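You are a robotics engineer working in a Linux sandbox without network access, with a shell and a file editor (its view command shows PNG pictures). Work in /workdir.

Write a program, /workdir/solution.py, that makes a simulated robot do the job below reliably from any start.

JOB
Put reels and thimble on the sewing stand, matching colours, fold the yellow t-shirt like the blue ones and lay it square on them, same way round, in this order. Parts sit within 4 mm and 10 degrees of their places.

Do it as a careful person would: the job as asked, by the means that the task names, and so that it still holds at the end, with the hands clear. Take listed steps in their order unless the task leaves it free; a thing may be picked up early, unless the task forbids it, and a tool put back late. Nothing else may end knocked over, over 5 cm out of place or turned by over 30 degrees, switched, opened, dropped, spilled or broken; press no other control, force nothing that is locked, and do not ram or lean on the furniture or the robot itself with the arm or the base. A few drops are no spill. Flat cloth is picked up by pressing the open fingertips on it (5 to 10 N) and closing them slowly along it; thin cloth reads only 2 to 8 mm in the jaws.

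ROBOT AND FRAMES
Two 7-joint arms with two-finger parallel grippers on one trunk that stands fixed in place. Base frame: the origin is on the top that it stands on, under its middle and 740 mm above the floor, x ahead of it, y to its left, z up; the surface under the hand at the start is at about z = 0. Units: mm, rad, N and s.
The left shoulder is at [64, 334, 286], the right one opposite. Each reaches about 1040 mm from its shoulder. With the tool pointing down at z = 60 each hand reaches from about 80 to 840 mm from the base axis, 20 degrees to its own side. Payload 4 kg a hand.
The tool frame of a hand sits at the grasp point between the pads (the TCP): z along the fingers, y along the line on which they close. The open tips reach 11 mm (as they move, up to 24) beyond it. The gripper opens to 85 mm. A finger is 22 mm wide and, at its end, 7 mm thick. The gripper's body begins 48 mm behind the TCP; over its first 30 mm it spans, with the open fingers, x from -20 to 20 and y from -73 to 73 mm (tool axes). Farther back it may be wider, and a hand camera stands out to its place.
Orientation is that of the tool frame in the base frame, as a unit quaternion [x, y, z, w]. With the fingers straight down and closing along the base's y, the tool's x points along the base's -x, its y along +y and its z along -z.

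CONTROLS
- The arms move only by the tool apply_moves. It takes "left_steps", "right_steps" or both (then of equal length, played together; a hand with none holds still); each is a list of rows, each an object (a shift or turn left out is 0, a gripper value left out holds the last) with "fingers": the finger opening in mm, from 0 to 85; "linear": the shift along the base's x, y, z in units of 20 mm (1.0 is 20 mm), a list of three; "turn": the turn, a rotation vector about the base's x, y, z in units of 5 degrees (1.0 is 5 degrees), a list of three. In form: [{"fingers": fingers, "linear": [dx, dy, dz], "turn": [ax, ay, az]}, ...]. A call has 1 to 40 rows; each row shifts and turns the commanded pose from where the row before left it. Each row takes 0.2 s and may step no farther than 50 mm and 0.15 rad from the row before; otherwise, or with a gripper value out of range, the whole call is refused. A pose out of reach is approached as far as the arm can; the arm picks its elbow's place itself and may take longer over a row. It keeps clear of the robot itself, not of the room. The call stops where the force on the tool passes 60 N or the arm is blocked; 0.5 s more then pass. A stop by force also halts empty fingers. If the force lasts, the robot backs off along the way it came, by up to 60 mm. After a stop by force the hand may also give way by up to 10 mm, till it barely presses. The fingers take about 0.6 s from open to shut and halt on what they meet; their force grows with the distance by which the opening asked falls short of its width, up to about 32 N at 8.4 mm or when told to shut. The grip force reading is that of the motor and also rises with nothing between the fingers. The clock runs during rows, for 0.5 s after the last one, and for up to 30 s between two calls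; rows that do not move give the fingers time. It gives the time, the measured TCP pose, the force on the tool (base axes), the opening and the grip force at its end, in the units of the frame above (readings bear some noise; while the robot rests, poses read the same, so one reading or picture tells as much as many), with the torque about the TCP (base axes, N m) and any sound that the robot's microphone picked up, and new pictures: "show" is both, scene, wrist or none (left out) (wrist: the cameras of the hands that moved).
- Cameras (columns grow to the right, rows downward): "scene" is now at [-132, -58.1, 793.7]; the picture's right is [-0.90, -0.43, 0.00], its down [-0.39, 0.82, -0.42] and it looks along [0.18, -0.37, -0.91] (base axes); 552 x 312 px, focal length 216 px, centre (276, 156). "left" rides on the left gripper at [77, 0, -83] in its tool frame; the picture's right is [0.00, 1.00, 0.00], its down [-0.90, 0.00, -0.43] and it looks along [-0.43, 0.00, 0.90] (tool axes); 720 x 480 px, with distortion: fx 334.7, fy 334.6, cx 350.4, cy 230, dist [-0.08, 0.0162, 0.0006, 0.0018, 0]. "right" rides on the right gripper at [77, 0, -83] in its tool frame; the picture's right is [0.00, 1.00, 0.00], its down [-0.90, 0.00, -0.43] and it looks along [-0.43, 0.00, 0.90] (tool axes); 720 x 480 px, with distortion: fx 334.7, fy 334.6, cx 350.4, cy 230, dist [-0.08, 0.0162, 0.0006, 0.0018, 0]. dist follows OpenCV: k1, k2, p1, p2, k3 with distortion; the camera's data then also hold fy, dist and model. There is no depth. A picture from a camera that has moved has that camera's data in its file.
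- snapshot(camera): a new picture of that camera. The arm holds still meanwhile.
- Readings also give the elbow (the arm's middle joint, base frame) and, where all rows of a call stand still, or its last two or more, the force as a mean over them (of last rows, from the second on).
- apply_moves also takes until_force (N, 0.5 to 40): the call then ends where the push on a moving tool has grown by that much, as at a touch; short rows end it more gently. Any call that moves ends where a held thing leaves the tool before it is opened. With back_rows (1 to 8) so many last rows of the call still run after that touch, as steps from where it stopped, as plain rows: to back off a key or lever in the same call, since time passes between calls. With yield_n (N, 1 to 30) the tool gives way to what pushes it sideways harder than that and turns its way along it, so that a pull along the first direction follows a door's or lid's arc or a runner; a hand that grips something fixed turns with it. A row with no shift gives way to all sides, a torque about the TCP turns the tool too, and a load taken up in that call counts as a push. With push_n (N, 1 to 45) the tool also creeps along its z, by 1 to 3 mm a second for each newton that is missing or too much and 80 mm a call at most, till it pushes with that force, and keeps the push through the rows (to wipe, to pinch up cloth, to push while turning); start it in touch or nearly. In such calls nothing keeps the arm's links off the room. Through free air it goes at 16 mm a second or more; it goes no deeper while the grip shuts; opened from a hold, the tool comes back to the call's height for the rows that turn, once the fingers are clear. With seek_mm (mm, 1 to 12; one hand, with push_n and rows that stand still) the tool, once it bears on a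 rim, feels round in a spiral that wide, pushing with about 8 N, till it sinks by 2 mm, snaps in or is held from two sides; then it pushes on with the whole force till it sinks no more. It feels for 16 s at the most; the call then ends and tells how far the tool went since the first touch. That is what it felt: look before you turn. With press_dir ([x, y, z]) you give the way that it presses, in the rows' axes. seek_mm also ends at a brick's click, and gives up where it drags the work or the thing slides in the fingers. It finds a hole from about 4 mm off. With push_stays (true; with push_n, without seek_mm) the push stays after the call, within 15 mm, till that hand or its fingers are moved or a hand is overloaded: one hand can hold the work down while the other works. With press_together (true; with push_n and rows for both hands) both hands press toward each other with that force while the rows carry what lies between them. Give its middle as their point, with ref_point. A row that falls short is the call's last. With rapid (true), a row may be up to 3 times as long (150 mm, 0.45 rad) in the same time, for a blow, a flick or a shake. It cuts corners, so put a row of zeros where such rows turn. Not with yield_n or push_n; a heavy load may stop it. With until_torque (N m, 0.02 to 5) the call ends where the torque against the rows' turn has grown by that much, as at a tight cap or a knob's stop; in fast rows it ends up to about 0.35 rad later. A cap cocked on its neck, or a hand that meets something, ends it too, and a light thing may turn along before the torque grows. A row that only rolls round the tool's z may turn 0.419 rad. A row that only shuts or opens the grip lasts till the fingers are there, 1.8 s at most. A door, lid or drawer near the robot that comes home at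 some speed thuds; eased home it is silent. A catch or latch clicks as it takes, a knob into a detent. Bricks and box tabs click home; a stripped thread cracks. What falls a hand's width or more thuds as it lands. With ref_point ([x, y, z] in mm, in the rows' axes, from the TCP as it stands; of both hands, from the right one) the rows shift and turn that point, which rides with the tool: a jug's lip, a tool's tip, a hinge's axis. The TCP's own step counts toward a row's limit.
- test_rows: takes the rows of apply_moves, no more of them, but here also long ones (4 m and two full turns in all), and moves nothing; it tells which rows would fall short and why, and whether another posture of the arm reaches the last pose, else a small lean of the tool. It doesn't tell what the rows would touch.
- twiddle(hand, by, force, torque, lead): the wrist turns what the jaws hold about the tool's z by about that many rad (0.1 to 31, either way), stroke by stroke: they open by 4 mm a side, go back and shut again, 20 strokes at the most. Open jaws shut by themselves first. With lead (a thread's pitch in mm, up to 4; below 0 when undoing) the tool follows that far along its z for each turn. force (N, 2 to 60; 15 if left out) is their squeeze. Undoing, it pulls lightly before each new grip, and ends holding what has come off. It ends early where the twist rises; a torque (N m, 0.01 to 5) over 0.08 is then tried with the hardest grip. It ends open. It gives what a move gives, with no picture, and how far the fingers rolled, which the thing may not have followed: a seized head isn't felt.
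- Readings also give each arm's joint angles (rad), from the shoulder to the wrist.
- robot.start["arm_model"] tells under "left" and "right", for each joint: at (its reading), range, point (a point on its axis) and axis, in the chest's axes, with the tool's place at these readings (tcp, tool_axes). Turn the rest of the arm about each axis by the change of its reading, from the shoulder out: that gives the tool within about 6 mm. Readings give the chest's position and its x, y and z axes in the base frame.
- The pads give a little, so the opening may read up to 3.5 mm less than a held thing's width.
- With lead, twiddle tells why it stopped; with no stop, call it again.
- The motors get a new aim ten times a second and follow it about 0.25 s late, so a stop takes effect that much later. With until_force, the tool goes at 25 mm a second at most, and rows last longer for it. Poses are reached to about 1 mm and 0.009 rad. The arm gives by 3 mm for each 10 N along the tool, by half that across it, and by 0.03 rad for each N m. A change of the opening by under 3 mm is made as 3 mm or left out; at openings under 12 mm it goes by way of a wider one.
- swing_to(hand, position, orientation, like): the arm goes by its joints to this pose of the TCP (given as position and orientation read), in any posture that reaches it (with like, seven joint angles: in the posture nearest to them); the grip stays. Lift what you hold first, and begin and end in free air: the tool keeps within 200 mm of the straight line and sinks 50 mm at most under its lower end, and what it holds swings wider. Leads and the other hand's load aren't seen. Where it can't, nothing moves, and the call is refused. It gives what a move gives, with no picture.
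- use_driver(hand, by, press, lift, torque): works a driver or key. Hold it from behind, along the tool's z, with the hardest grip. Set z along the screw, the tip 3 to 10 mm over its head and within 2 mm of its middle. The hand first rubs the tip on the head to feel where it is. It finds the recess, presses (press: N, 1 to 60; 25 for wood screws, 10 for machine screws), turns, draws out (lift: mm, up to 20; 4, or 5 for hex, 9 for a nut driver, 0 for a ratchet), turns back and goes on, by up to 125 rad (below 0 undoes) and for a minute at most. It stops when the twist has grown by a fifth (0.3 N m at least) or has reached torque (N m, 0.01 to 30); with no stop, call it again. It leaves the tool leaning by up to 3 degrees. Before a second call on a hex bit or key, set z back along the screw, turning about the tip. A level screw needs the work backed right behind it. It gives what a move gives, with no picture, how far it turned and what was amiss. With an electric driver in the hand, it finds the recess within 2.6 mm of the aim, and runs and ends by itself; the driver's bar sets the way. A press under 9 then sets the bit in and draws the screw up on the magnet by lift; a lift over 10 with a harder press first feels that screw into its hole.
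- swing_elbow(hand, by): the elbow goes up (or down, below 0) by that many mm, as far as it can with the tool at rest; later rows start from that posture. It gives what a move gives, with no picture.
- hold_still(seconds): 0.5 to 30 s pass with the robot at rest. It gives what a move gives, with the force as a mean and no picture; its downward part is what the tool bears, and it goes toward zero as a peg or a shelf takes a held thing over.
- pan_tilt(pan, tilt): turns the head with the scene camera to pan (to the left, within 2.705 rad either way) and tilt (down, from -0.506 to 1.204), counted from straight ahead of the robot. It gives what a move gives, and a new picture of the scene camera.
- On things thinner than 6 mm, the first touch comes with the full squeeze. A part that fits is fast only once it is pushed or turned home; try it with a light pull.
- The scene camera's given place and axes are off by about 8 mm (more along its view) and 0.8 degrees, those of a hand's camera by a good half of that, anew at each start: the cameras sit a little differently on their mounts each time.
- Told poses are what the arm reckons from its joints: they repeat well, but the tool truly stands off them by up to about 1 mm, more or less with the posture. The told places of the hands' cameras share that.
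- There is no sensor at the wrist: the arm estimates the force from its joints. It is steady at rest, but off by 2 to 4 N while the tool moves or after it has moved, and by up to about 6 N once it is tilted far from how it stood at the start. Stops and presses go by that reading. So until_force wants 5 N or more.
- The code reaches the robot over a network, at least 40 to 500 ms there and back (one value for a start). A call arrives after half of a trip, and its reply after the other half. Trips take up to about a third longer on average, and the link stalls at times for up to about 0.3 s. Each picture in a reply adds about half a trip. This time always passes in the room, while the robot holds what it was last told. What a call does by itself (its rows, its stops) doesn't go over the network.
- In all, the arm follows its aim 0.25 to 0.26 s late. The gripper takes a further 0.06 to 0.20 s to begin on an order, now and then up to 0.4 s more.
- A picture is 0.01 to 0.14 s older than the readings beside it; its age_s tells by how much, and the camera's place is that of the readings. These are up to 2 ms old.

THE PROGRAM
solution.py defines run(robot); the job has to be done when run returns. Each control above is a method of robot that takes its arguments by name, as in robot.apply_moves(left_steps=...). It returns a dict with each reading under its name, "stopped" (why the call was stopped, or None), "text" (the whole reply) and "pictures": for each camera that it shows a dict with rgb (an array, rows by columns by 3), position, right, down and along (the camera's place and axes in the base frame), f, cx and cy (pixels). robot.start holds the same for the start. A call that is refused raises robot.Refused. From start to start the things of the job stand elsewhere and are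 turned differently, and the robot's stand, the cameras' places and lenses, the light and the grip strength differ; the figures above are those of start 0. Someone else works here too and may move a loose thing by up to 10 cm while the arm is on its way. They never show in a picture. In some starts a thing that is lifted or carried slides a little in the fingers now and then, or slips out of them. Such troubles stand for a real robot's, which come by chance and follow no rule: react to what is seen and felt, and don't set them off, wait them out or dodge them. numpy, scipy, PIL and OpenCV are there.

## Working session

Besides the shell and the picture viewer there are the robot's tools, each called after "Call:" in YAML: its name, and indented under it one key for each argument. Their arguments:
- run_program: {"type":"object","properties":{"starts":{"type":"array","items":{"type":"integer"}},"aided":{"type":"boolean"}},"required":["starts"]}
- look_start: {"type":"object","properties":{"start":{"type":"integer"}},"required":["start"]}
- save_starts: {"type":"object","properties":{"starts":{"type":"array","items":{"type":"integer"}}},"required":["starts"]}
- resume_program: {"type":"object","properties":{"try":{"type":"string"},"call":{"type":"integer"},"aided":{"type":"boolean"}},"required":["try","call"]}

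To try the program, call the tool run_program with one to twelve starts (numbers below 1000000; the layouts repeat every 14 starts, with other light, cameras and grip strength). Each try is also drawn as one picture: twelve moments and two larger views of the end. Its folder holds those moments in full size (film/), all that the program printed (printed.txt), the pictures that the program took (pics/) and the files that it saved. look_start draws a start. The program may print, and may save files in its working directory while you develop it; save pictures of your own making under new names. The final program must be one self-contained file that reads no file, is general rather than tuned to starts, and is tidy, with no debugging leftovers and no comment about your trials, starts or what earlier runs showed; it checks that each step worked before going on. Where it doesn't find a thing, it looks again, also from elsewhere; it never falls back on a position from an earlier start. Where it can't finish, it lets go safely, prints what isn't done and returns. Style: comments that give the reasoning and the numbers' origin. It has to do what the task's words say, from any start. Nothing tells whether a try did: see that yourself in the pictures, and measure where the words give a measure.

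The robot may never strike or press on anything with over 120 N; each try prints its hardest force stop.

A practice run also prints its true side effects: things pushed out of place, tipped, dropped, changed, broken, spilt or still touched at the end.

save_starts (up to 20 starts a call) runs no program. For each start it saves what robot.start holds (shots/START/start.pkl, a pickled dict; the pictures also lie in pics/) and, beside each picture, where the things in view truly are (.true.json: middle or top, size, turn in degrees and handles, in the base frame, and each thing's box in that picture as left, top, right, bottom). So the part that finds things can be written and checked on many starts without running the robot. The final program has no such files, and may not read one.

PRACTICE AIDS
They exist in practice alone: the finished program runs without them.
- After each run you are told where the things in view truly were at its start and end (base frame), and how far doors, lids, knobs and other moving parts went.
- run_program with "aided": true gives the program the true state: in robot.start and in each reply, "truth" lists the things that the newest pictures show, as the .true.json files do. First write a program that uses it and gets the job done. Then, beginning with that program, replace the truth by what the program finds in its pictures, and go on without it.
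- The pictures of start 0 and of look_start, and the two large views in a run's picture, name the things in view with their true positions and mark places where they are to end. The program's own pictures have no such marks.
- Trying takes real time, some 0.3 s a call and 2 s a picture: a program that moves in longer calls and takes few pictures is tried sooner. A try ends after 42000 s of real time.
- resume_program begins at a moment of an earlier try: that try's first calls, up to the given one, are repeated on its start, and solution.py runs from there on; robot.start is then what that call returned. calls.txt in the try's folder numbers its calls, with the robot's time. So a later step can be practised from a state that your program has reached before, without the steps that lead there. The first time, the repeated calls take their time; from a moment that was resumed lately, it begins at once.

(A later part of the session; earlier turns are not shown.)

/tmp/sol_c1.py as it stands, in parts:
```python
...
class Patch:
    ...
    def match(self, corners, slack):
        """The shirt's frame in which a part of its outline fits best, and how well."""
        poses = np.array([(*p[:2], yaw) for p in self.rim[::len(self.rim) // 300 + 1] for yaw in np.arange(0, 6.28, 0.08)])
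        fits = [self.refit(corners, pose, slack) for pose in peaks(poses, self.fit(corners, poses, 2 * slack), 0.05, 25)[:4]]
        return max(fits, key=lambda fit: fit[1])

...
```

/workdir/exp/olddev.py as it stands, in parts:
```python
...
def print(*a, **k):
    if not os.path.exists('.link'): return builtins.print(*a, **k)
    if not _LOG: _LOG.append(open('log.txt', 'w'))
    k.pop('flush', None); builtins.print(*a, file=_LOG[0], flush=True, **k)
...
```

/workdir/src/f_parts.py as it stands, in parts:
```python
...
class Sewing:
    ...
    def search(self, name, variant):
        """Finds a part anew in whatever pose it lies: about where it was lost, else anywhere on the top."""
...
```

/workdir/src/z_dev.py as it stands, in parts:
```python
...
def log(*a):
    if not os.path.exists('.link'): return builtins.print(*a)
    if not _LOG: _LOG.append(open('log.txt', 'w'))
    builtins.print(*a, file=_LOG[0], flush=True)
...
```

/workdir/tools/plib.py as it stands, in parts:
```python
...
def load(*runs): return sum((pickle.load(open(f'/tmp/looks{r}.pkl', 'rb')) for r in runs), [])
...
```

View /workdir/pics/m.png

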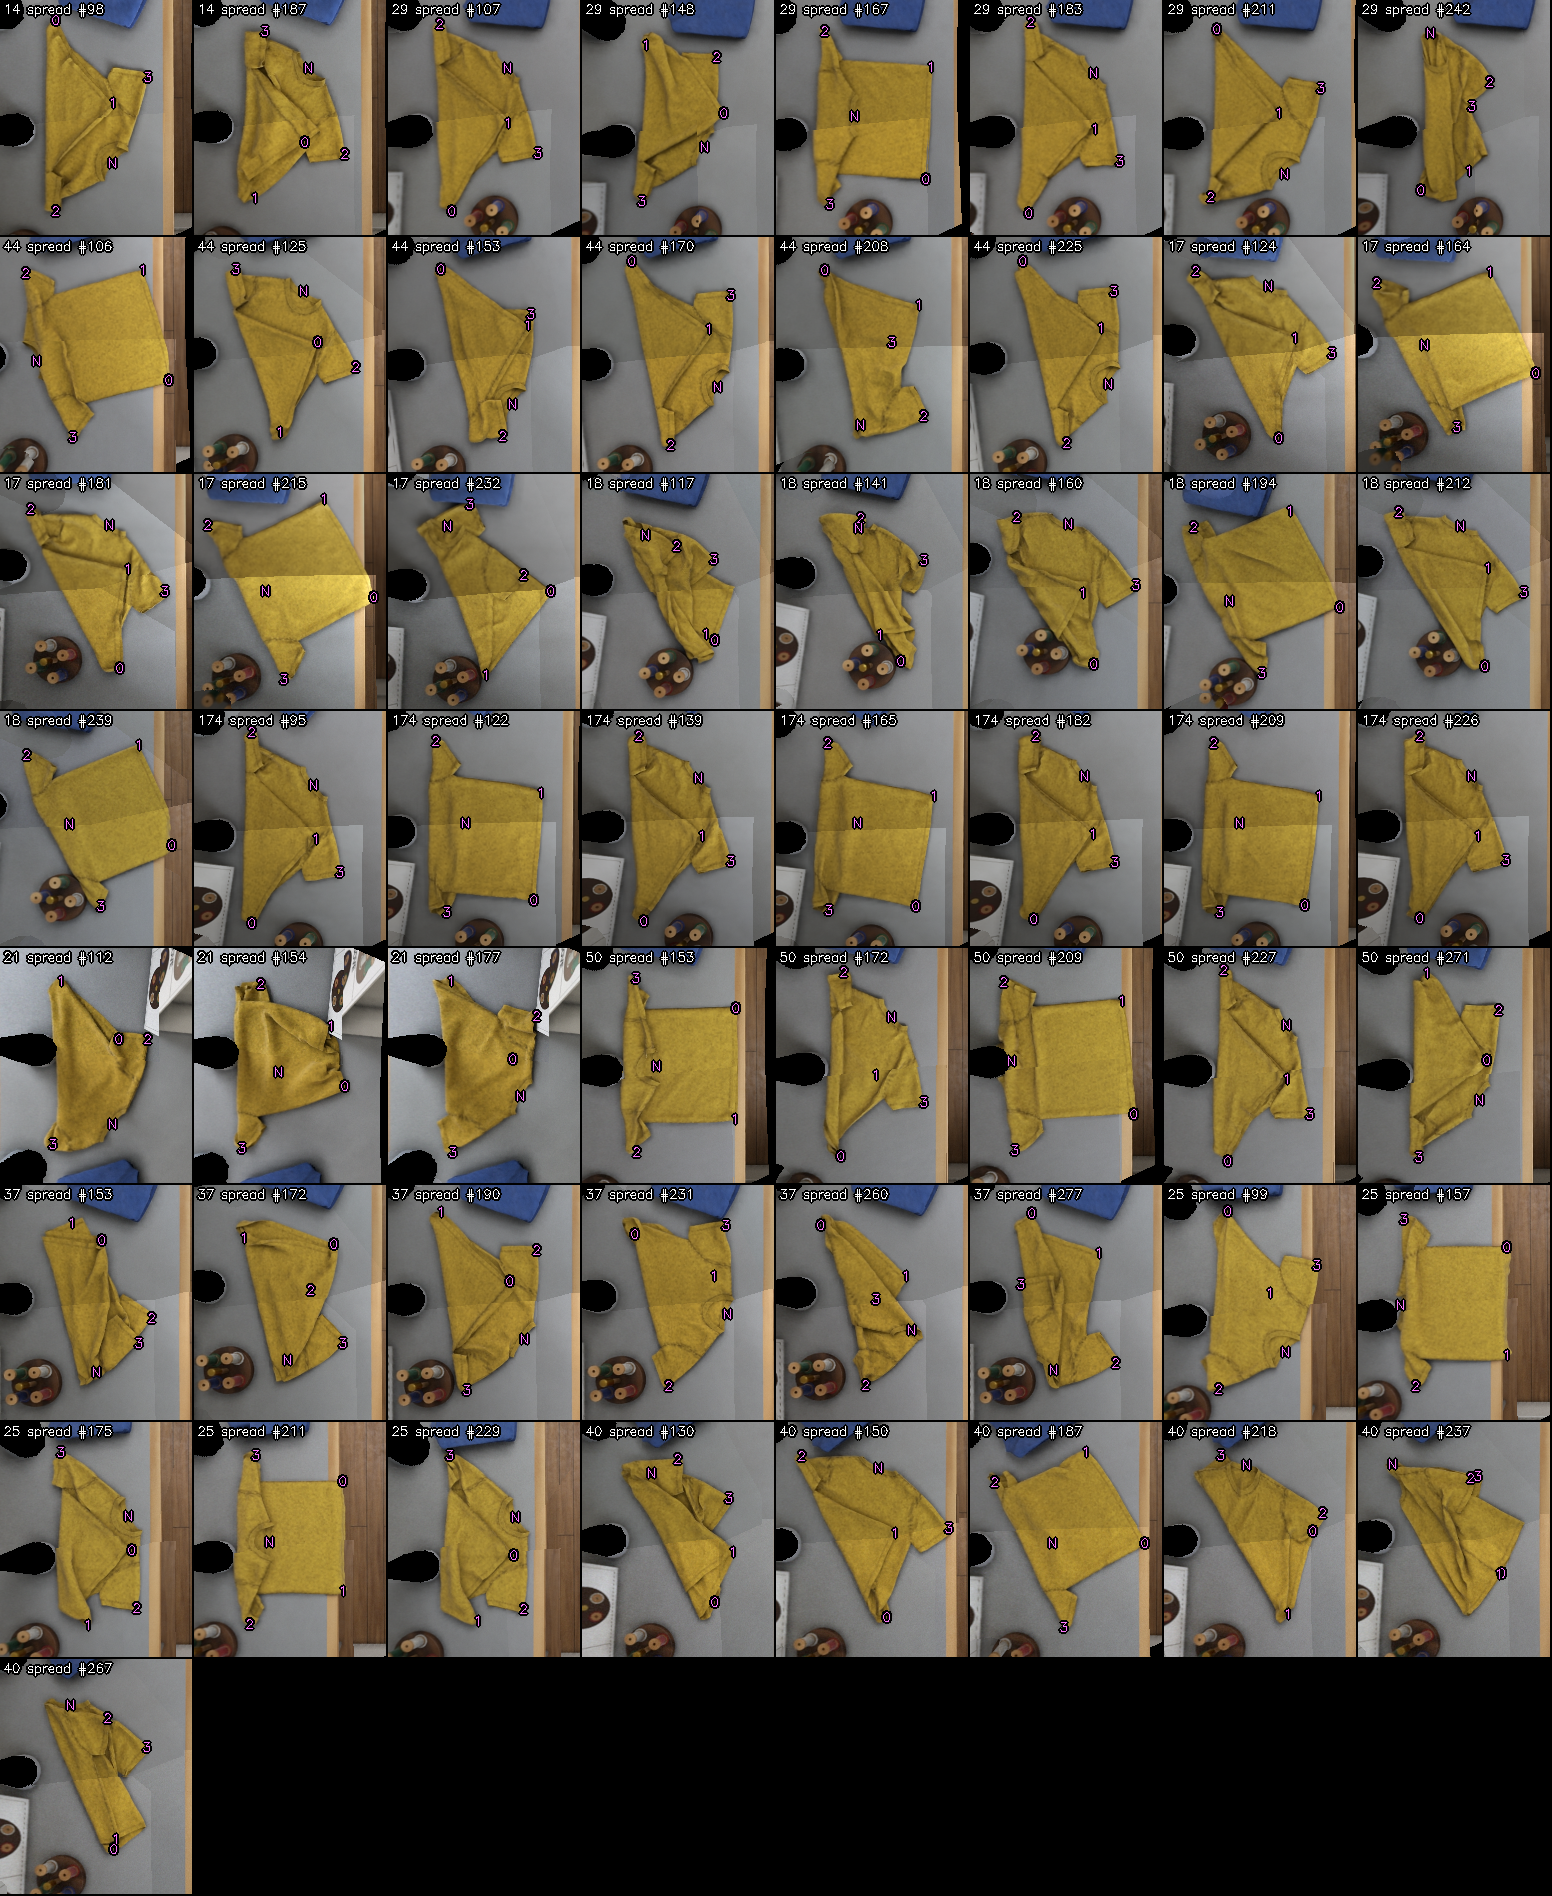

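```bash
cd /workdir && cat > tools/pinches.py <<'E'
import sys, re, glob, collections
for run in sys.argv[1:]:
    D = collections.defaultdict(list)
    for d in sorted(glob.glob(f'/workdir/runs/{run}_start*')):
        st = ''; L = open(d + '/log.txt').read().split('\n')
        for i, l in enumerate(L):
            if 'STAGE' in l: st = l.split()[1]
            if re.match(r'#\d+ pinch 1\d', l) and 'w' in l:
                ws = re.findall(r'([lr]):\[[^\]]*\] w(\S+)', l)
                if max(float(w) for _, w in ws) < 25: D[st].append('/'.join(w for _, w in ws) + '(' + re.search(r' r(\d+)', l)[1] + ')')
    for k, v in D.items(): print(run, k, ' '.join(v) if k not in ('spread', 'grab') else ' '.join(x.split('(')[0] for x in v))
E
python3 tools/pinches.py 020 021; grep -h HALVED runs/020_start*/log.txt | awk '$3<0.15 && $3>-0.15' | tr '\n' ';'; grep -v " pic " runs/021_start19/log.txt | cut -c1-250; grep -B4 -A3 "elbow went" runs/021_start50/log.txt | cut -c1-250;  grep -B5 -A1 "did not get" runs/021_start25/log.txt | cut -c1-330; python3 -c "
import pickle
for s in range(14):
    d=pickle.load(open(f'/workdir/shots/{s}/start.pkl','rb')); print(s,[round(x,1) for x in d['left_joint angles']],[round(x,1) for x in d['right_joint angles']])"
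```

```text
020 grab 2.4 2.7 2.9 2.7 1.9 3.1 0.0 1.8 3.2 3.9 1.6 2.4 3.6 2.3 2.0 3.2 3.6
020 spread 2.4 2.8 2.7 2.9 2.4 2.4 2.0 2.4 2.9 2.9 3.3 2.4 2.4 1.6 1.6 3.5 2.7 3.1 2.3 2.0 2.7 2.3 2.7 3.2 1.9 2.4 2.8 2.4 3.5 2.4 2.8 2.4 2.4 3.8 2.1 3.5 1.8 2.4 2.8 2.8 2.8 2.4 2.4 2.1 3.1 2.0 3.2 2.3 2.3 2.8 3.7 2.3 2.3 2.3 2.0 2.9 2.3 2.3 2.3 2.9 2.9 3.2 4.3 2.3 2.3 2.9 2.3 2.8 3.2 2.3 2.3 0.0 3.2 3.2 2.9 2.9 2.3 2.3 0.0 2.8 2.8 3.6 3.2 3.2 2.0 2.4 3.6 2.4 2.8 2.4 2.4
020 flatten 2.4(40) 2.0/2.4(47) 3.6/2.0(43) 2.4(39) 2.0/2.4(33) 2.0(33) 2.3/2.3(29) 2.1/3.1(36) 2.4(16) 3.2(96) 2.0(37) 2.0/2.9(118) 2.3/2.3(40) 2.8/2.1(38) 1.6(23) 2.3(37) 2.3(21) 2.3/3.2(27) 3.6(69)
020 halve 4.8/4.4(95) 2.0/2.4(107) 0.0/2.4(44) 5.5/5.9(96) 4.4/3.5(77) 3.1/4.3(112) 3.5/3.2(100) 4.9/0.7(126) 4.8/1.2(111) 3.6/4.4(76) 3.2/3.7(38) 4.0/4.9(78) 2.8/3.6(113) 4.0/3.2(77) 2.9(34) 4.3/4.3(77) 2.8/4.0(77)
020 finish 2.8/5.6(134) 3.2/3.2(162) 4.4/2.7(135) 3.2/3.6(173) 3.5/4.0(40) 3.3/3.3(53) 4.3/4.3(105) 6.5/5.7(81) 3.5/2.4(171) 4.4/6.4(52) 3.2/3.2(125) 3.9/3.2(56) 3.7/2.8(69) 3.6/4.0(58) 4.9/4.3(114) 4.8/6.8(72) 3.2/3.6(37) 4.0/3.6(53) 3.2/3.2(66)
021 grab 2.4 2.0 1.5 2.0 2.7 2.0 2.1 2.2 2.4 2.9 2.0 4.3 3.6 3.6 4.0 2.9
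021 spread 2.0 2.4 3.5 2.0 2.9 2.4 2.4 2.4 2.7 2.7 2.4 2.4 2.7 2.0 4.1 2.4 3.7 3.1 2.4 2.4 3.2 2.4 2.4 2.4 2.4 2.4 2.4 2.8 2.4 3.3 3.9 3.3 2.4 2.7 2.7 2.7 2.1 2.7 2.4 2.1 3.9 2.4 4.1 3.3 2.2 1.9 3.0 3.0 3.0 3.0 2.9 3.6 2.4 2.4 2.4 1.9 1.9 2.4 3.1 3.1 3.1 3.1 3.1 3.6 2.5 2.5 2.5 3.1 3.6 2.0 2.0 2.5 2.5 3.9 1.6 2.3 2.9 3.2 2.9 3.6 2.3 3.2 2.3 2.0 3.6 2.9 3.2 2.3 2.6 2.6 2.6 2.3 2.3 2.0 2.3 3.3 2.3 2.0 3.6 2.3 3.6 1.7 2.0 2.3 2.3 3.9 2.1 2.9 2.9 2.1 2.3 2.1 3.9 2.1 2.3 2.3 2.3 2.3 2.3 2.3 2.3 2.3 2.3 2.9
021 halve 2.9/2.4(45) 2.9/2.9(109) 3.3/2.9(39) 4.1/2.7(123) 2.7(31) 3.7/4.1(118) 4.4(109) 3.6/3.6(97) 4.1(82) 3.6/4.1(61) 3.6(47) 3.2/3.2(59) 4.3(88) 3.2/3.2(36) 3.6(30) 3.3/2.4(41) 3.3(44) 2.7/3.3(59) 3.9(104) 3.0/6.3(109) 4.4(90) 3.0/3.0(49) 3.0(40) 1.9/4.0(87) 2.4(67) 2.9/2.4(48) 3.1(40) 2.9/2.9(57) 3.1(37) 2.8/2.8(52) 2.5(39) 2.8/2.8(53) 3.6(38) 2.9/3.2(36) 3.6(93) 3.2/4.0(78) 4.0(84) 2.3/2.6(54) 2.6(38) 2.9/2.9(77) 2.3(30) 3.1/4.4(125) 3.6(33) 2.9/3.6(57) 3.6/2.3(54) 3.6(36) 3.6/4.0(105) 3.6(81) 2.9/4.0(118)
021 finish 6.8/4.8(124) 3.6/2.1(121)
   HALVED 224 0.018 3.8;   HALVED 216 0.004 4.4;   HALVED 230 -0.012 8.7;   HALVED 215 -0.01 4.4;   HALVED 211 -0.025 1.8;   HALVED 217 0.016 3.1;   HALVED 216 -0.053 2.8;   HALVED 219 0.02 4.3;   HALVED 210 0.016 4.8;   HALVED 213 0.033 2.8;   HALVED 223 0.028 4.3;   HALVED 212 -0.022 2.5;#1 explore:pan_tilt  t2 +2.1 r2  
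#2 explore:pan_tilt  t5 +2.7 r2  
#3 explore:pan_tilt  t7 +1.8 r1  
#4 raise_elbow:swing_elbow 0 t9 +2.3 r1 r:[387,-382,331] w85.1 F[0.0,0.0,0.5] q[1.7,-0.2,1.6,1.8,0.3,1.4,3.0]  ['right hand out of reach, approached as far as the arm can: row 1']
#122 trail 9 t279 +2.5 r47 l:[287,-93,224] w6.8 F[-1.1,-1.1,0.0] q[1.2,0.5,0.3,1.5,-0.1,1.2,-0.9] r:[213,-267,307] w3.6 F[-2.7,1.7,0.9] q[1.8,-0.2,0.9,2.0,0.3,1.6,-1.4]  
#123 raise_elbow:swing_elbow 0 t281 +1.7 r25 r:[213,-267,307] w3.6 F[-0.8,1.4,1.3] q[1.5,-0.1,0.7,2.0,0.2,1.6,-1.3]  ['right hand out of reach, approached as far as the arm can: row 1']
#124 trail 8 t284 +3.4 r57 l:[298,-124,256] w6.8 F[0.1,-0.3,0.7] q[1.2,0.5,0.3,1.3,-0.1,1.3,-1.0] r:[282,-367,344] w3.2 F[-1.1,1.6,0.5] q[2.0,-0.6,1.6,1.7,0.3,1.9,-0.5]  
#125 raise_elbow:swing_elbow 0 t288 +3.6 r62 r:[282,-366,345] w3.2 F[-2.4,1.8,1.5] q[2.1,-0.4,2.0,1.7,0.2,1.9,-0.2]  ['right hand out of reach, approached as far as the arm can: row 1']
   TROUBLE the right elbow went up on the far side of its shoulder
#126 raise_elbow:swing_elbow 0 t290 +1.8 r29 r:[282,-366,345] w3.2 F[-1.5,2.5,0.9] q[2.3,-0.3,2.3,1.7,0.1,1.8,0.0]  ['right hand out of reach, approached as far as the arm can: row 1']
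#127 let_go 1 t291 +1.4 r16 l:[298,-124,256] w29.6 F[-0.4,0.4,0.6] q[1.2,0.5,0.3,1.3,-0.1,1.3,-1.0] r:[282,-366,345] w30.4 F[-0.2,1.8,1.4] q[2.3,-0.3,2.3,1.7,0.1,1.8,-0.0]  
#128 let_go 3 t294 +2.5 r11 l:[298,-124,337] w29.6 F[0.4,-0.1,2.1] q[1.2,0.5,0.3,1.1,-0.1,1.5,-1.0] r:[306,-370,407] w30.4 F[-1.5,1.0,1.4] q[2.7,-0.2,2.9,1.4,0.1,2.1,0.2]  ['right hand out of reach, approached as far as the arm can: row 3 (row 3: joi
#118 trail 12 t348 +3.5 r26 l:[238,-458,538] w2.4 F[-2.2,-2.5,0.2] q[1.3,0.7,-0.0,0.4,-0.2,1.1,-1.2] r:[288,-727,347] w85.2 F[-1.0,-0.8,0.7] q[-0.9,0.4,0.4,1.2,-0.2,1.7,1.2]  ['left hand out of reach, approached as far as the arm can: row 9 (row 9: the arm would meet the other arm; short by 5.0 mm and 0.017 rad)']
#119 raise_elbow:swing_elbow 0 t349 +1.0 r7 r:[288,-727,347] w85.2 F[-1.1,-0.8,0.7] q[-0.9,0.4,0.4,1.2,-0.2,1.7,1.2]  ['right hand out of reach, approached as far as the arm can: row 1']
#120 trail 22 t352 +2.9 r19 l:[236,-460,539] w2.4 F[-2.6,-2.3,-0.2] q[1.3,0.6,-0.0,0.7,-0.2,0.9,-1.2] r:[286,-729,346] w85.2 F[-0.6,0.7,0.6] q[-0.9,0.4,0.4,1.2,-0.2,1.7,1.2]  ['left hand out of reach, approached as far as the arm can: row 6 (row 6: the arm would meet the other arm; short by 2.0 mm and 0.07 rad)']
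#120 pic v036_right_trail
#120 pic v037_left_trail
   TROUBLE the right hand did not get where it should
#121 put_down 17 t356 +4.5 r32 l:[237,-156,71] w1.9 F[-0.6,-0.1,2.7] q[1.2,0.8,0.0,1.6,-0.0,0.8,-1.2] r:[238,-396,300] w85.2 F[-0.9,-2.9,-1.2] q[-0.2,0.2,0.1,1.8,-0.0,1.7,0.4]  
0 [0.8, 0.6, 0.1, 0.7, -0.1, 1.8, 2.4] [-1.4, 0.4, 0.3, 1.4, -0.1, 1.3, -1.5]
1 [0.5, 0.7, -0.2, 0.8, 0.1, 1.6, 2.4] [-1.0, 0.1, 0.3, 1.6, -0.0, 1.4, -1.9]
2 [0.6, 0.7, -0.1, 0.9, 0.1, 1.6, 2.5] [-1.0, 0.4, 0.3, 1.4, -0.1, 1.3, -1.8]
3 [0.7, 0.6, -0.3, 0.8, 0.2, 1.7, 2.3] [-0.8, 0.1, 0.5, 1.7, -0.0, 1.4, -1.8]
4 [0.6, 0.6, -0.2, 0.9, 0.1, 1.7, 2.3] [-0.0, 0.1, 0.6, 1.6, -0.1, 1.4, -2.6]
5 [0.4, 0.7, -0.4, 1.0, 0.2, 1.5, 2.4] [0.4, 0.5, 1.0, 1.5, -0.4, 1.4, -2.5]
6 [0.8, 0.6, 0.1, 0.9, -0.1, 1.7, 2.4] [-1.0, 0.4, 0.4, 1.4, -0.1, 1.3, -1.8]
7 [-1.3, 0.4, 0.4, 1.4, -0.1, 1.4, -1.4] [0.9, 0.4, 0.1, 1.2, -0.0, 1.5, 2.3]
8 [0.7, 0.5, 0.0, 0.9, -0.0, 1.7, 2.4] [-1.0, 0.4, 0.4, 1.4, -0.2, 1.3, -1.7]
9 [0.8, 0.6, 0.0, 0.9, -0.0, 1.7, 2.4] [-1.0, 0.4, 0.4, 1.4, -0.2, 1.3, -1.7]
10 [0.7, 0.5, -0.0, 1.0, 0.0, 1.7, 2.4] [0.4, 0.5, 1.0, 1.5, -0.4, 1.4, -2.5]
11 [0.6, 0.6, -0.2, 0.9, 0.1, 1.7, 2.4] [-1.1, 0.5, 0.7, 1.4, -0.3, 1.4, -1.3]
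12 [0.7, 0.8, 0.1, 0.6, -0.1, 1.7, 2.5] [-1.0, 0.4, 0.4, 1.4, -0.2, 1.4, -1.7]
13 [0.8, 0.6, 0.1, 0.8, -0.1, 1.7, 2.4] [-0.0, 0.1, 0.6, 1.6, -0.1, 1.4, -2.5]
```

```bash
cd /workdir && for s in 0 1 2 3 6 8 9 12 13 15 26; do echo "== $s $(grep HALVED runs/020_start$s/log.txt | tail -1)"; awk '/STAGE finish/{f=1} f' runs/020_start$s/log.txt | grep -E "CHOSEN|pinch 12|lay |SHIRT" | sed 's/ q\[[^]]*\]//g; s/ F\[[^]]*\]//g' | cut -c1-150 | head -6; done; sed -n '/def sites/,/def route/p' old/src_020/h_pair.py | head -16; sed -n 50,62p old/src_020/i_shirt.py
```

```text
== 0    HALVED 224 0.018 3.8
   CHOSEN 1.0 [ 1.6 -1.6]
#147 pinch 12 t386 +8.4 r134 l:[259,-249,34] w2.8 r:[427,-226,33] w5.6  
#148 lay 16 t390 +4.1 r56 l:[152,-151,364] w2.8 r:[313,-210,363] w5.2  
   SHIRT [[262, -192, 54], [262, -157, 179], [216, -144, 200], [212, -199, 34]] [118, -135, 264] 0.12 359.0
#150 lay 18 t395 +4.9 r69 l:[278,168,81] w2.8 r:[438,112,80] w5.2  
   SHIRT [[296, -133, 11], [335, -25, 44], [279, 27, 43], [223, -124, 11]] [215, 117, 43] 0.43 71.0
== 1    HALVED 216 0.004 4.4
   CHOSEN 0.4 [ 1.6 -1.6]
#131 pinch 12 t317 +8.4 r135 l:[339,-243,34] w4.4 r:[504,-244,33] w2.7  
#132 lay 16 t321 +4.0 r49 l:[215,-199,364] w4.4 r:[380,-222,364] w2.4  
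   SHIRT [[240, -146, 75], [214, -193, 301], [283, -185, 206], [247, -238, 25]] [174, -216, 274] 0.12 358.0
#134 lay 18 t326 +4.7 r62 l:[263,139,81] w4.4 r:[426,116,81] w2.7  
   SHIRT [[257, -38, 12], [253, 105, 43], [315, 17, 49], [253, -168, 10]] [211, 76, 43] 0.42 75.0
== 2    HALVED 216 -0.053 2.8
   CHOSEN -8.3 [-3.1 -3.1]
#196 pinch 12 t532 +4.2 r52 l:[271,-234,34] w4.4 r:[430,-204,32] w6.4  
#197 lay 22 t537 +5.2 r58 l:[271,-199,363] w4.4 r:[435,-166,365] w6.0  
   SHIRT [[335, -163, 93], [275, -180, 299], [343, -123, 239], [358, -235, 51]] [257, -214, 284] 0.16 363.0
#199 lay 18 t542 +4.7 r59 l:[190,125,82] w4.4 r:[356,171,81] w6.0  
   SHIRT [[284, -61, 2], [202, 123, 44], [275, 117, 45], [323, -148, 5]] [180, 57, 43] 0.44 76.0
== 3    HALVED 210 0.016 4.8
   CHOSEN -8.0 [0. 0.]
#244 pinch 12 t667 +4.7 r58 l:[477,-401,34] w3.6 r:[324,-440,35] w4.0  
#245 lay 13 t671 +3.7 r42 l:[462,-106,386] w3.6 r:[320,-179,386] w4.0  
#246 lay 13 t674 +3.2 r34 l:[366,230,364] w3.6 r:[205,242,364] w3.6  
   SHIRT [[223, 250, 256], [219, 253, 118], [270, 317, 56], [252, 187, 211]] [180, 291, 295] 0.17 367.0
#248 lay 18 t679 +4.7 r58 l:[317,-112,80] w3.6 r:[155,-90,82] w4.0  
== 6    HALVED 213 0.033 2.8
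   CHOSEN 2.3 [-3.1  0. ]
#125 pinch 12 t318 +4.7 r72 l:[307,-389,36] w4.8 r:[463,-357,34] w6.8  
#126 lay 22 t323 +5.4 r79 l:[104,9,420] w4.8 r:[244,-69,420] w6.4  
   SHIRT [[126, -4, 300], [113, 10, 224], [174, 50, 123], [126, -52, 264]] [94, 64, 369] 0.17 418.0
#128 lay 23 t329 +6.2 r99 l:[141,70,81] w4.4 r:[280,-20,82] w6.4  
   SHIRT [[214, 127, 43], [247, 219, 31], [260, 187, 44], [231, 108, 43]] [156, 145, 46] 0.34 76.0
== 8    HALVED 223 0.028 4.3
   CHOSEN -8.0 [-3.1  0. ]
#290 pinch 12 t762 +4.6 r37 l:[225,-429,36] w3.2 r:[391,-444,33] w3.6  
#291 lay 18 t766 +4.6 r34 l:[118,-63,419] w2.9 r:[287,-100,418] w3.6  
   SHIRT [[279, -173, 225], [321, -90, 97], [152, -27, 101], [190, -124, 255]] [90, -8, 350] 0.18 416.0
#293 lay 23 t772 +5.7 r47 l:[134,0,81] w3.2 r:[298,-46,79] w3.6  
   SHIRT [[337, 62, 26], [379, 79, 1], [165, 71, 43], [248, 92, 57]] [104, 82, 48] 0.4 82.0
== 9    HALVED 212 -0.022 2.5
   CHOSEN 0.5 [ 1.6 -1.6]
#233 pinch 12 t685 +4.6 r53 l:[301,-272,35] w4.0 r:[466,-276,34] w3.6  
#234 lay 15 t690 +4.7 r47 l:[172,-212,362] w4.0 r:[326,-276,362] w3.2  
   SHIRT [[153, -209, 98], [169, -211, 277], [239, -204, 198], [206, -261, 29]] [134, -222, 277] 0.11 357.0
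#236 lay 18 t695 +5.3 r53 l:[301,103,82] w4.0 r:[455,46,79] w3.2  
   SHIRT [[204, -63, 2], [275, 47, 43], [300, -19, 47], [216, -183, 3]] [247, 63, 43] 0.38 75.0
== 12    HALVED 215 -0.01 4.4
   CHOSEN 1.4 [ 1.6 -1.6]
#246 pinch 12 t693 +3.7 r40 l:[444,-235,36] w3.5 r:[282,-257,36] w4.0  
#248 lay 14 t700 +4.5 r42 l:[446,-119,362] w3.3 r:[308,-201,362] w4.0  
   SHIRT [[290, -166, 125], [299, -213, 265], [328, -157, 199], [362, -213, 33]] [273, -222, 284] 0.12 365.0
#251 lay 18 t706 +4.4 r44 l:[264,170,81] w3.3 r:[119,85,79] w4.0  
   SHIRT [[228, -54, 2], [164, 16, 43], [232, 9, 51], [334, -144, 8]] [131, 4, 44] 0.39 75.0
== 13    HALVED 211 -0.025 1.8
   CHOSEN 1.9 [ 1.6 -1.6]
#219 pinch 12 t593 +8.4 r105 l:[278,-279,34] w4.3 r:[441,-252,34] w4.3  
#220 lay 25 t600 +6.9 r88 l:[296,152,416] w4.3 r:[452,112,418] w3.9  
   SHIRT [[303, 187, 184], [301, 181, 300], [363, 183, 256], [360, 129, 83]] [265, 163, 324] 0.1 413.0
#222 lay 23 t606 +5.9 r70 l:[276,96,82] w4.3 r:[434,50,81] w3.9  
   SHIRT [[249, -19, 43], [258, 6, 43], [300, -49, 60], [343, 31, 43]] [229, 41, 43] 0.27 85.0
== 15    HALVED 217 0.016 3.1
   CHOSEN 0.5 [ 1.6 -1.6]
#136 pinch 12 t356 +4.4 r81 l:[332,-261,34] w6.5 r:[504,-267,34] w5.7  
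#137 lay 16 t361 +4.8 r88 l:[202,-198,363] w5.9 r:[379,-223,362] w5.1  
   SHIRT [[198, -211, 121], [205, -199, 274], [263, -168, 192], [258, -216, 60]] [184, -244, 293] 0.11 360.0
#139 lay 18 t366 +5.1 r80 l:[260,135,81] w5.9 r:[430,113,81] w5.1  
   SHIRT [[217, -41, 2], [242, 64, 43], [289, -8, 43], [264, -146, 14]] [215, 84, 43] 0.37 74.0
== 26    HALVED 219 0.02 4.3
   CHOSEN 1.5 [ 1.6 -1.6]
#174 pinch 12 t456 +3.4 r56 l:[446,-206,34] w3.9 r:[285,-234,34] w3.2  
#175 lay 12 t460 +3.3 r50 l:[453,-114,364] w3.9 r:[316,-198,361] w3.2  
   SHIRT [[371, -150, 52], [381, -140, 193], [352, -151, 205], [348, -186, 28]] [286, -227, 280] 0.11 360.0
#178 lay 19 t466 +4.5 r63 l:[262,171,81] w3.9 r:[120,81,80] w3.2  
   SHIRT [[343, -76, 2], [290, 18, 44], [243, 18, 52], [329, -139, 9]] [129, 5, 43] 0.43 74.0
    def sites(self, path, shape, droop=0.0):
        """A few good places at which to lay cloth along a path, as (cost, lines).  The rows of `shape` give,
        for some y of the path's frame, the cloth's half width and how little an overlap matters there, in mm.
        Of an overhang at the front edge, the share `droop` is forgiven."""
        along, halves, spares = np.transpose(shape)
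        cloth = np.array([(s * np.interp(y, along, halves), y, 0) for s in np.linspace(-1, 1, 9)
                          for y in np.linspace(along[0], along[-1], 6)])
        floor = Plan([], self.table.middle, 900, cell=10.0, z=10.0)
        free = np.float32(np.minimum(self.body.room.gap(floor.points), self.table.inside(floor.points) + self.table.RIM))
        poses = self.table.spots(15, np.linspace(-0.7, 0.7, 9) - path[-1].angle, margin=-10)
        poses = poses[poses[:, 0] > 100]
        points = placed(cloth, poses)
        points[..., 0] -= droop * np.maximum(points[..., 0] - self.table.edges[1, 0], 0)
        gaps = sample(free, floor.cells(points)) + np.interp(cloth[:, 1], along, spares)
        costs = ((np.maximum(20 - gaps, 0) / 15) ** 2 + (np.maximum(80 - gaps, 0) / 200) ** 2).sum(1)
        roomy = costs < costs.min() + 30
        for _ in range(3):
            spot = self.roughly("shirt")
            patch = Patch(self.scene.overlook(spot), spot, YELLOW, brink=self.brink)
            self.spots["shirt"] = patch.middle
            if norm(patch.middle - spot) < 70:
                break
        hanging = patch.rim[patch.rim[:, 0] > self.brink + 8]
        if len(hanging) > 40:
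            outside = self.scene.look_at(vec(self.brink + Plan.BEND, hanging[:, 1].mean(), -40), 0.85, 330, [0])
            patch = Patch(patch.views + [outside], spot, YELLOW, brink=self.brink)
        return patch

    # ---- spreading
```

```bash
cd /workdir && diff old/src_020/c_camera.py src/c_camera.py; cat src/c_camera.py | sed -n 1,195p
```

```text
195,197c195
<     BEND = 20.0     # radius with which the shirt hangs over an edge
< 
<     def __init__(self, views, middle, half, cell=2.0, z=4.0, brink=np.inf):
---
>     def __init__(self, views, middle, half, cell=2.0, z=4.0):
204,208d201
<         # What hangs down beyond x = brink is drawn as if it lay flat.
<         over = np.maximum(self.points[..., :1] - brink, 0)
<         angle = np.minimum(over / self.BEND, np.pi / 2)
<         normals = np.sin(angle) * X + np.cos(angle) * UP
<         surface = self.points + self.BEND * (normals - UP) - over * X - (over - self.BEND * angle) * UP
210,211c203,204
<             uv, sight = view.project(surface), view.eye - surface
<             sharpness = view.focal[0] * np.maximum((sight * normals).sum(-1), 0) ** 2 / norm(sight) ** 3
---
>             uv = view.project(self.points)
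>             sharpness = view.focal[0] * (view.eye[2] - z) ** 2 / norm(view.eye - self.points) ** 3


# ---------------------------------------------------------------- cameras

# What a pixel shows, as bits so that a test can allow several; 0 is a hidden pixel.
GREY, DARK, WOOD, BROWN, RED, GREEN, BLUE, YELLOW = (1 << k for k in range(8))
ANY = 255


def kinds(colour):
    """Sorts colours by limits that lie midway between those of the things of the job."""
    red, green, light = np.moveaxis(colour, -1, 0)
    woody = (red > 0.09) & (red + green > 0.24)
    yellow = (green - 1.5 * red > 0.24) & (red > -0.05) & (green > 0.3)  # cloth and brass: less red than wood
    return np.uint8(np.select(
        [green < -0.22, red - green > 0.3, yellow, (red < -0.12) & (green > 0.02),
         woody & (light > -0.25), woody, light < -0.6],
        [BLUE, RED, YELLOW, GREEN, WOOD, BROWN, DARK], GREY))


def sample(image, uv):
    """Bilinear samples of a picture at an array of (column, row) pairs."""
    grid = np.float32(uv).reshape(len(uv), -1, 2)
    values = cv2.remap(image, grid, None, cv2.INTER_LINEAR, borderMode=cv2.BORDER_REPLICATE)
    return values.reshape(uv.shape[:-1] + image.shape[2:])


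def outline(corners, spacing, closed=True):
    """Evenly spread points along a polygon, and the direction of the edge at each."""
    corners = np.asarray(corners, float)
    points, directions = [], []
    for a, b in zip(corners, np.roll(corners, -1, 0) if closed else corners[1:]):
        count = max(int(round(norm(b - a) / spacing)), 1)
        points += [a + (b - a) * (k + 0.5) / count for k in range(count)]
        directions += [unit(b - a)] * count
    return np.array(points), np.array(directions)


class View:
    """A picture with its camera's pose and lens."""

    def __init__(self, picture):
        self.rgb = np.float32(picture["rgb"])
        self.eye = vec(*picture["position"])
        self.R = Rot.from_matrix(np.array([picture[k] for k in ("right", "down", "along")]).T).as_matrix()
        self.focal = vec(picture["f"], picture.get("fy", picture["f"]))
        self.centre = vec(picture["cx"], picture["cy"])
        self.dist = vec(*picture.get("dist", [0] * 5))
        # Colours are kept as log(R/G), log(G/B) and log brightness, each taken
        # against the picture's grey parts: that removes colour cast and exposure.
        logs = np.log(cv2.GaussianBlur(self.rgb, (0, 0), 0.8) + 4)
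        self.colour = np.dstack([logs[..., 0] - logs[..., 1], logs[..., 1] - logs[..., 2], logs.max(2)])
        some = self.colour[::4, ::4].reshape(-1, 3)
        grey = some[(np.abs(some[:, :2]).max(1) < 0.25) & (some[:, 2] > np.percentile(some[:, 2], 30))]
        self.colour -= np.median(grey, 0) if len(grey) > 200 else np.float32([0, 0, 4.9])
        self.kinds = np.pad(kinds(self.colour)[3:-3, 3:-3], 3)

    def corrected(self, fix):
        """The same picture from a camera that is shifted by fix[:3] and turned by fix[3:] in its own axes."""
        view = copy(self)
        view.eye = self.eye + self.R @ fix[:3]
        view.R = self.R @ Rot.from_rotvec(fix[3:]).as_matrix()
        return view

    def _bend(self, xy):
        k1, k2, p1, p2, k3 = self.dist
        x, y = xy[..., 0], xy[..., 1]
        r = np.minimum(x * x + y * y, 4)  # the polynomial only holds inside the picture
        radial = r * (k1 + r * (k2 + r * k3))
        return np.stack([x * radial + 2 * p1 * x * y + p2 * (r + 2 * x * x),
                         y * radial + 2 * p2 * x * y + p1 * (r + 2 * y * y)], -1)

    def project(self, points):
        local = (points - self.eye) @ self.R
        xy = np.clip(local[..., :2] / np.maximum(local[..., 2:], 1e-3), -8, 8)
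        return (xy + self._bend(xy)) * self.focal + self.centre

    def rays(self, uv):
        xy = bent = (np.asarray(uv, float) - self.centre) / self.focal
        for _ in range(6):
            xy = bent - self._bend(xy)
        return unit(np.concatenate([xy, np.ones_like(xy[..., :1])], -1) @ self.R.T)

    def ground(self, uv, z=0.0):
        """The points at height z that these pixels show."""
        rays = self.rays(uv)
        return self.eye + rays * (z - self.eye[2]) / np.minimum(rays[..., 2:], -0.05)

    def shows(self, uv):
        """The kind of each pixel."""
        height, width = self.kinds.shape
        return self.kinds[np.clip(np.int32(uv[..., 1] + 0.5), 0, height - 1),
                          np.clip(np.int32(uv[..., 0] + 0.5), 0, width - 1)]

    def cover(self, corners):
        """Hides what lies behind a convex thing."""
        ahead = corners[(corners - self.eye) @ self.R[:, 2] > 5]
        if len(ahead) > 2:
            cv2.fillConvexPoly(self.kinds, cv2.convexHull(np.int32(self.project(ahead))), 0)

    def hide(self, centres, radii):
        """Hides what lies behind a chain of balls."""
        depth = (centres - self.eye) @ self.R[:, 2]
        ring = np.array([toward(a) for a in np.arange(0, 6.2, 0.5)])
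        for k in range(len(centres) - 1):
            if depth[k:k + 2].min() > 40:
                rims = [c + r * ring @ tool_axes(c - self.eye, self.R[:, 0]).T
                        for c, r in zip(centres[k:k + 2], radii[k:k + 2])]
                self.cover(np.vstack(rims))


# A hand camera is off by about 4.5 mm and 0.45 degrees (data sheet).
MOUNT_ERROR = vec(4.5, 4.5, 6, 0.008, 0.008, 0.008)
# Edges of one wide-open finger in the tool frame, each running so that the lighter
# side is on the same hand.  The finger is 22 mm wide and 7 mm thick, stands
# 42.5 mm off the axis and ends 11 mm beyond the TCP; its corners are rounded by
# about 0.7 mm.  The first three edges frame its light flank beside 2 mm of rubber;
# the others are the rubber's outline.
PAD_EDGES = (((10.3, 49.8, -0.6), (10.3, 49.8, -24.6)), ((10.3, 49, -25.6), (10.3, 45, -25.6)),
             ((10.3, 44.55, -24.6), (10.3, 44.55, 7.4)),
             ((6.3, 42.5, 10.4), (-6.7, 42.5, 10.4)), ((-11, 42.7, 4.4), (-11, 42.7, -24.6)))


def mount_fix(view, light, tcp, R):
    """How a hand camera truly sits, from where the dark pads are in `light`, its mean log picture."""
    share = np.linspace(0, 1, 10)[:, None]
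    edges = np.array([vec(*a) + share * (vec(*b) - a) for a, b in PAD_EDGES])
    pads = [tcp + (edges * (1, side, 1)) @ R.T for side in (1, -1)]

    def refine(fix):
        for span, step in ((42, 1.0), (4, 0.25), (1.5, 0.125)):
            shifts = np.mgrid[-span:span + step:step, -span:span + step:step].reshape(2, -1).T[:, None]
            found, total = [], 0
            for side, pad in zip((1, -1), pads):
                uv = view.corrected(fix).project(pad)
                outward = (side * unit(np.gradient(uv, axis=1))[..., ::-1] * (-1, 1)).reshape(-1, 2)
                spots = uv.reshape(-1, 2) + shifts
                contrast = sample(light, spots + 1.2 * outward) - sample(light, spots - 1.2 * outward)
                scores = (contrast / np.sqrt(np.abs(contrast) + 0.05)).sum(1)
                found.append(spots[scores.argmax()].mean(0))
                total += scores.max()

            def misfit(x):
                shown = [view.corrected(x * MOUNT_ERROR).project(pad).mean((0, 1)) for pad in pads]
                return np.append((np.array(shown) - found) / 0.4, x)

            fix = least_squares(misfit, fix / MOUNT_ERROR).x * MOUNT_ERROR
        return -total, fix

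    # A shift along the view changes the pads' size, which sliding the edges about cannot undo.
    return cheapest(refine(vec(0, 0, along, 0, 0, 0)) for along in (-10, 0, 10))[1]


class Eyes:
    """Takes pictures, corrects the hand cameras' poses and masks the robot itself."""

    def __init__(self, body):
        self.body = body
        self.lights = {h: [] for h in HANDS}
        self.fix = {h: np.zeros(6) for h in HANDS}
        self.leaflet = np.zeros((0, 3))
        for hand in HANDS:
            self.view(hand, body.state["pictures"][hand])

    def look(self, camera):
        return self.view(camera, self.body.call("snapshot", camera=camera)["pictures"][camera])

    def view(self, camera, picture):
        body, view = self.body, View(picture)
        if camera in HANDS:
            tcp, R, half = body.position(camera), body.axes(camera), body.opening(camera) / 2
            if half > 42 and len(self.lights[camera]) < 6:
                # In the mean of several pictures the background blurs and the pads stay sharp.
                self.lights[camera].append(view.colour[..., 2])
                self.fix[camera] = mount_fix(view, np.mean(self.lights[camera], 0), tcp, R)
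            view = view.corrected(self.fix[camera])
            for side in (1, -1):
                finger = np.array([(0, half + 4, finger_reach(2 * half) - 6), (0, half + 7, -22),
                                   (0, half + 10, -40), (0, 50, -70), (0, 0, -75)])
                view.hide(tcp + (finger * (1, side, 1)) @ R.T, (13, 15, 20, 30, 36))
            view.kinds[430:] = 0
        for hand, arm in body.arm.items():
            balls = body.balls(hand)
            chain = [0, 3, 6] if hand == camera else [0, 3, 6, 8, 12, 15, 13, 14, 16, 17]
            view.hide(np.vstack([at(arm.shoulder, 30), arm.shoulder, balls[chain]]),
                      np.append((50, 55), arm.radius[chain] + 12))
        view.hide(np.array([(25, 0, 40), (10, 0, 110), *map(on_mast, (200, 450, 650))]), (62, 62, 28, 28, 28))
        view.cover(self.leaflet)
        return view


class Plan:
    """A view from straight above, put together from pictures, of what lies at one height."""

    def __init__(self, views, middle, half, cell=2.0, z=4.0):
```

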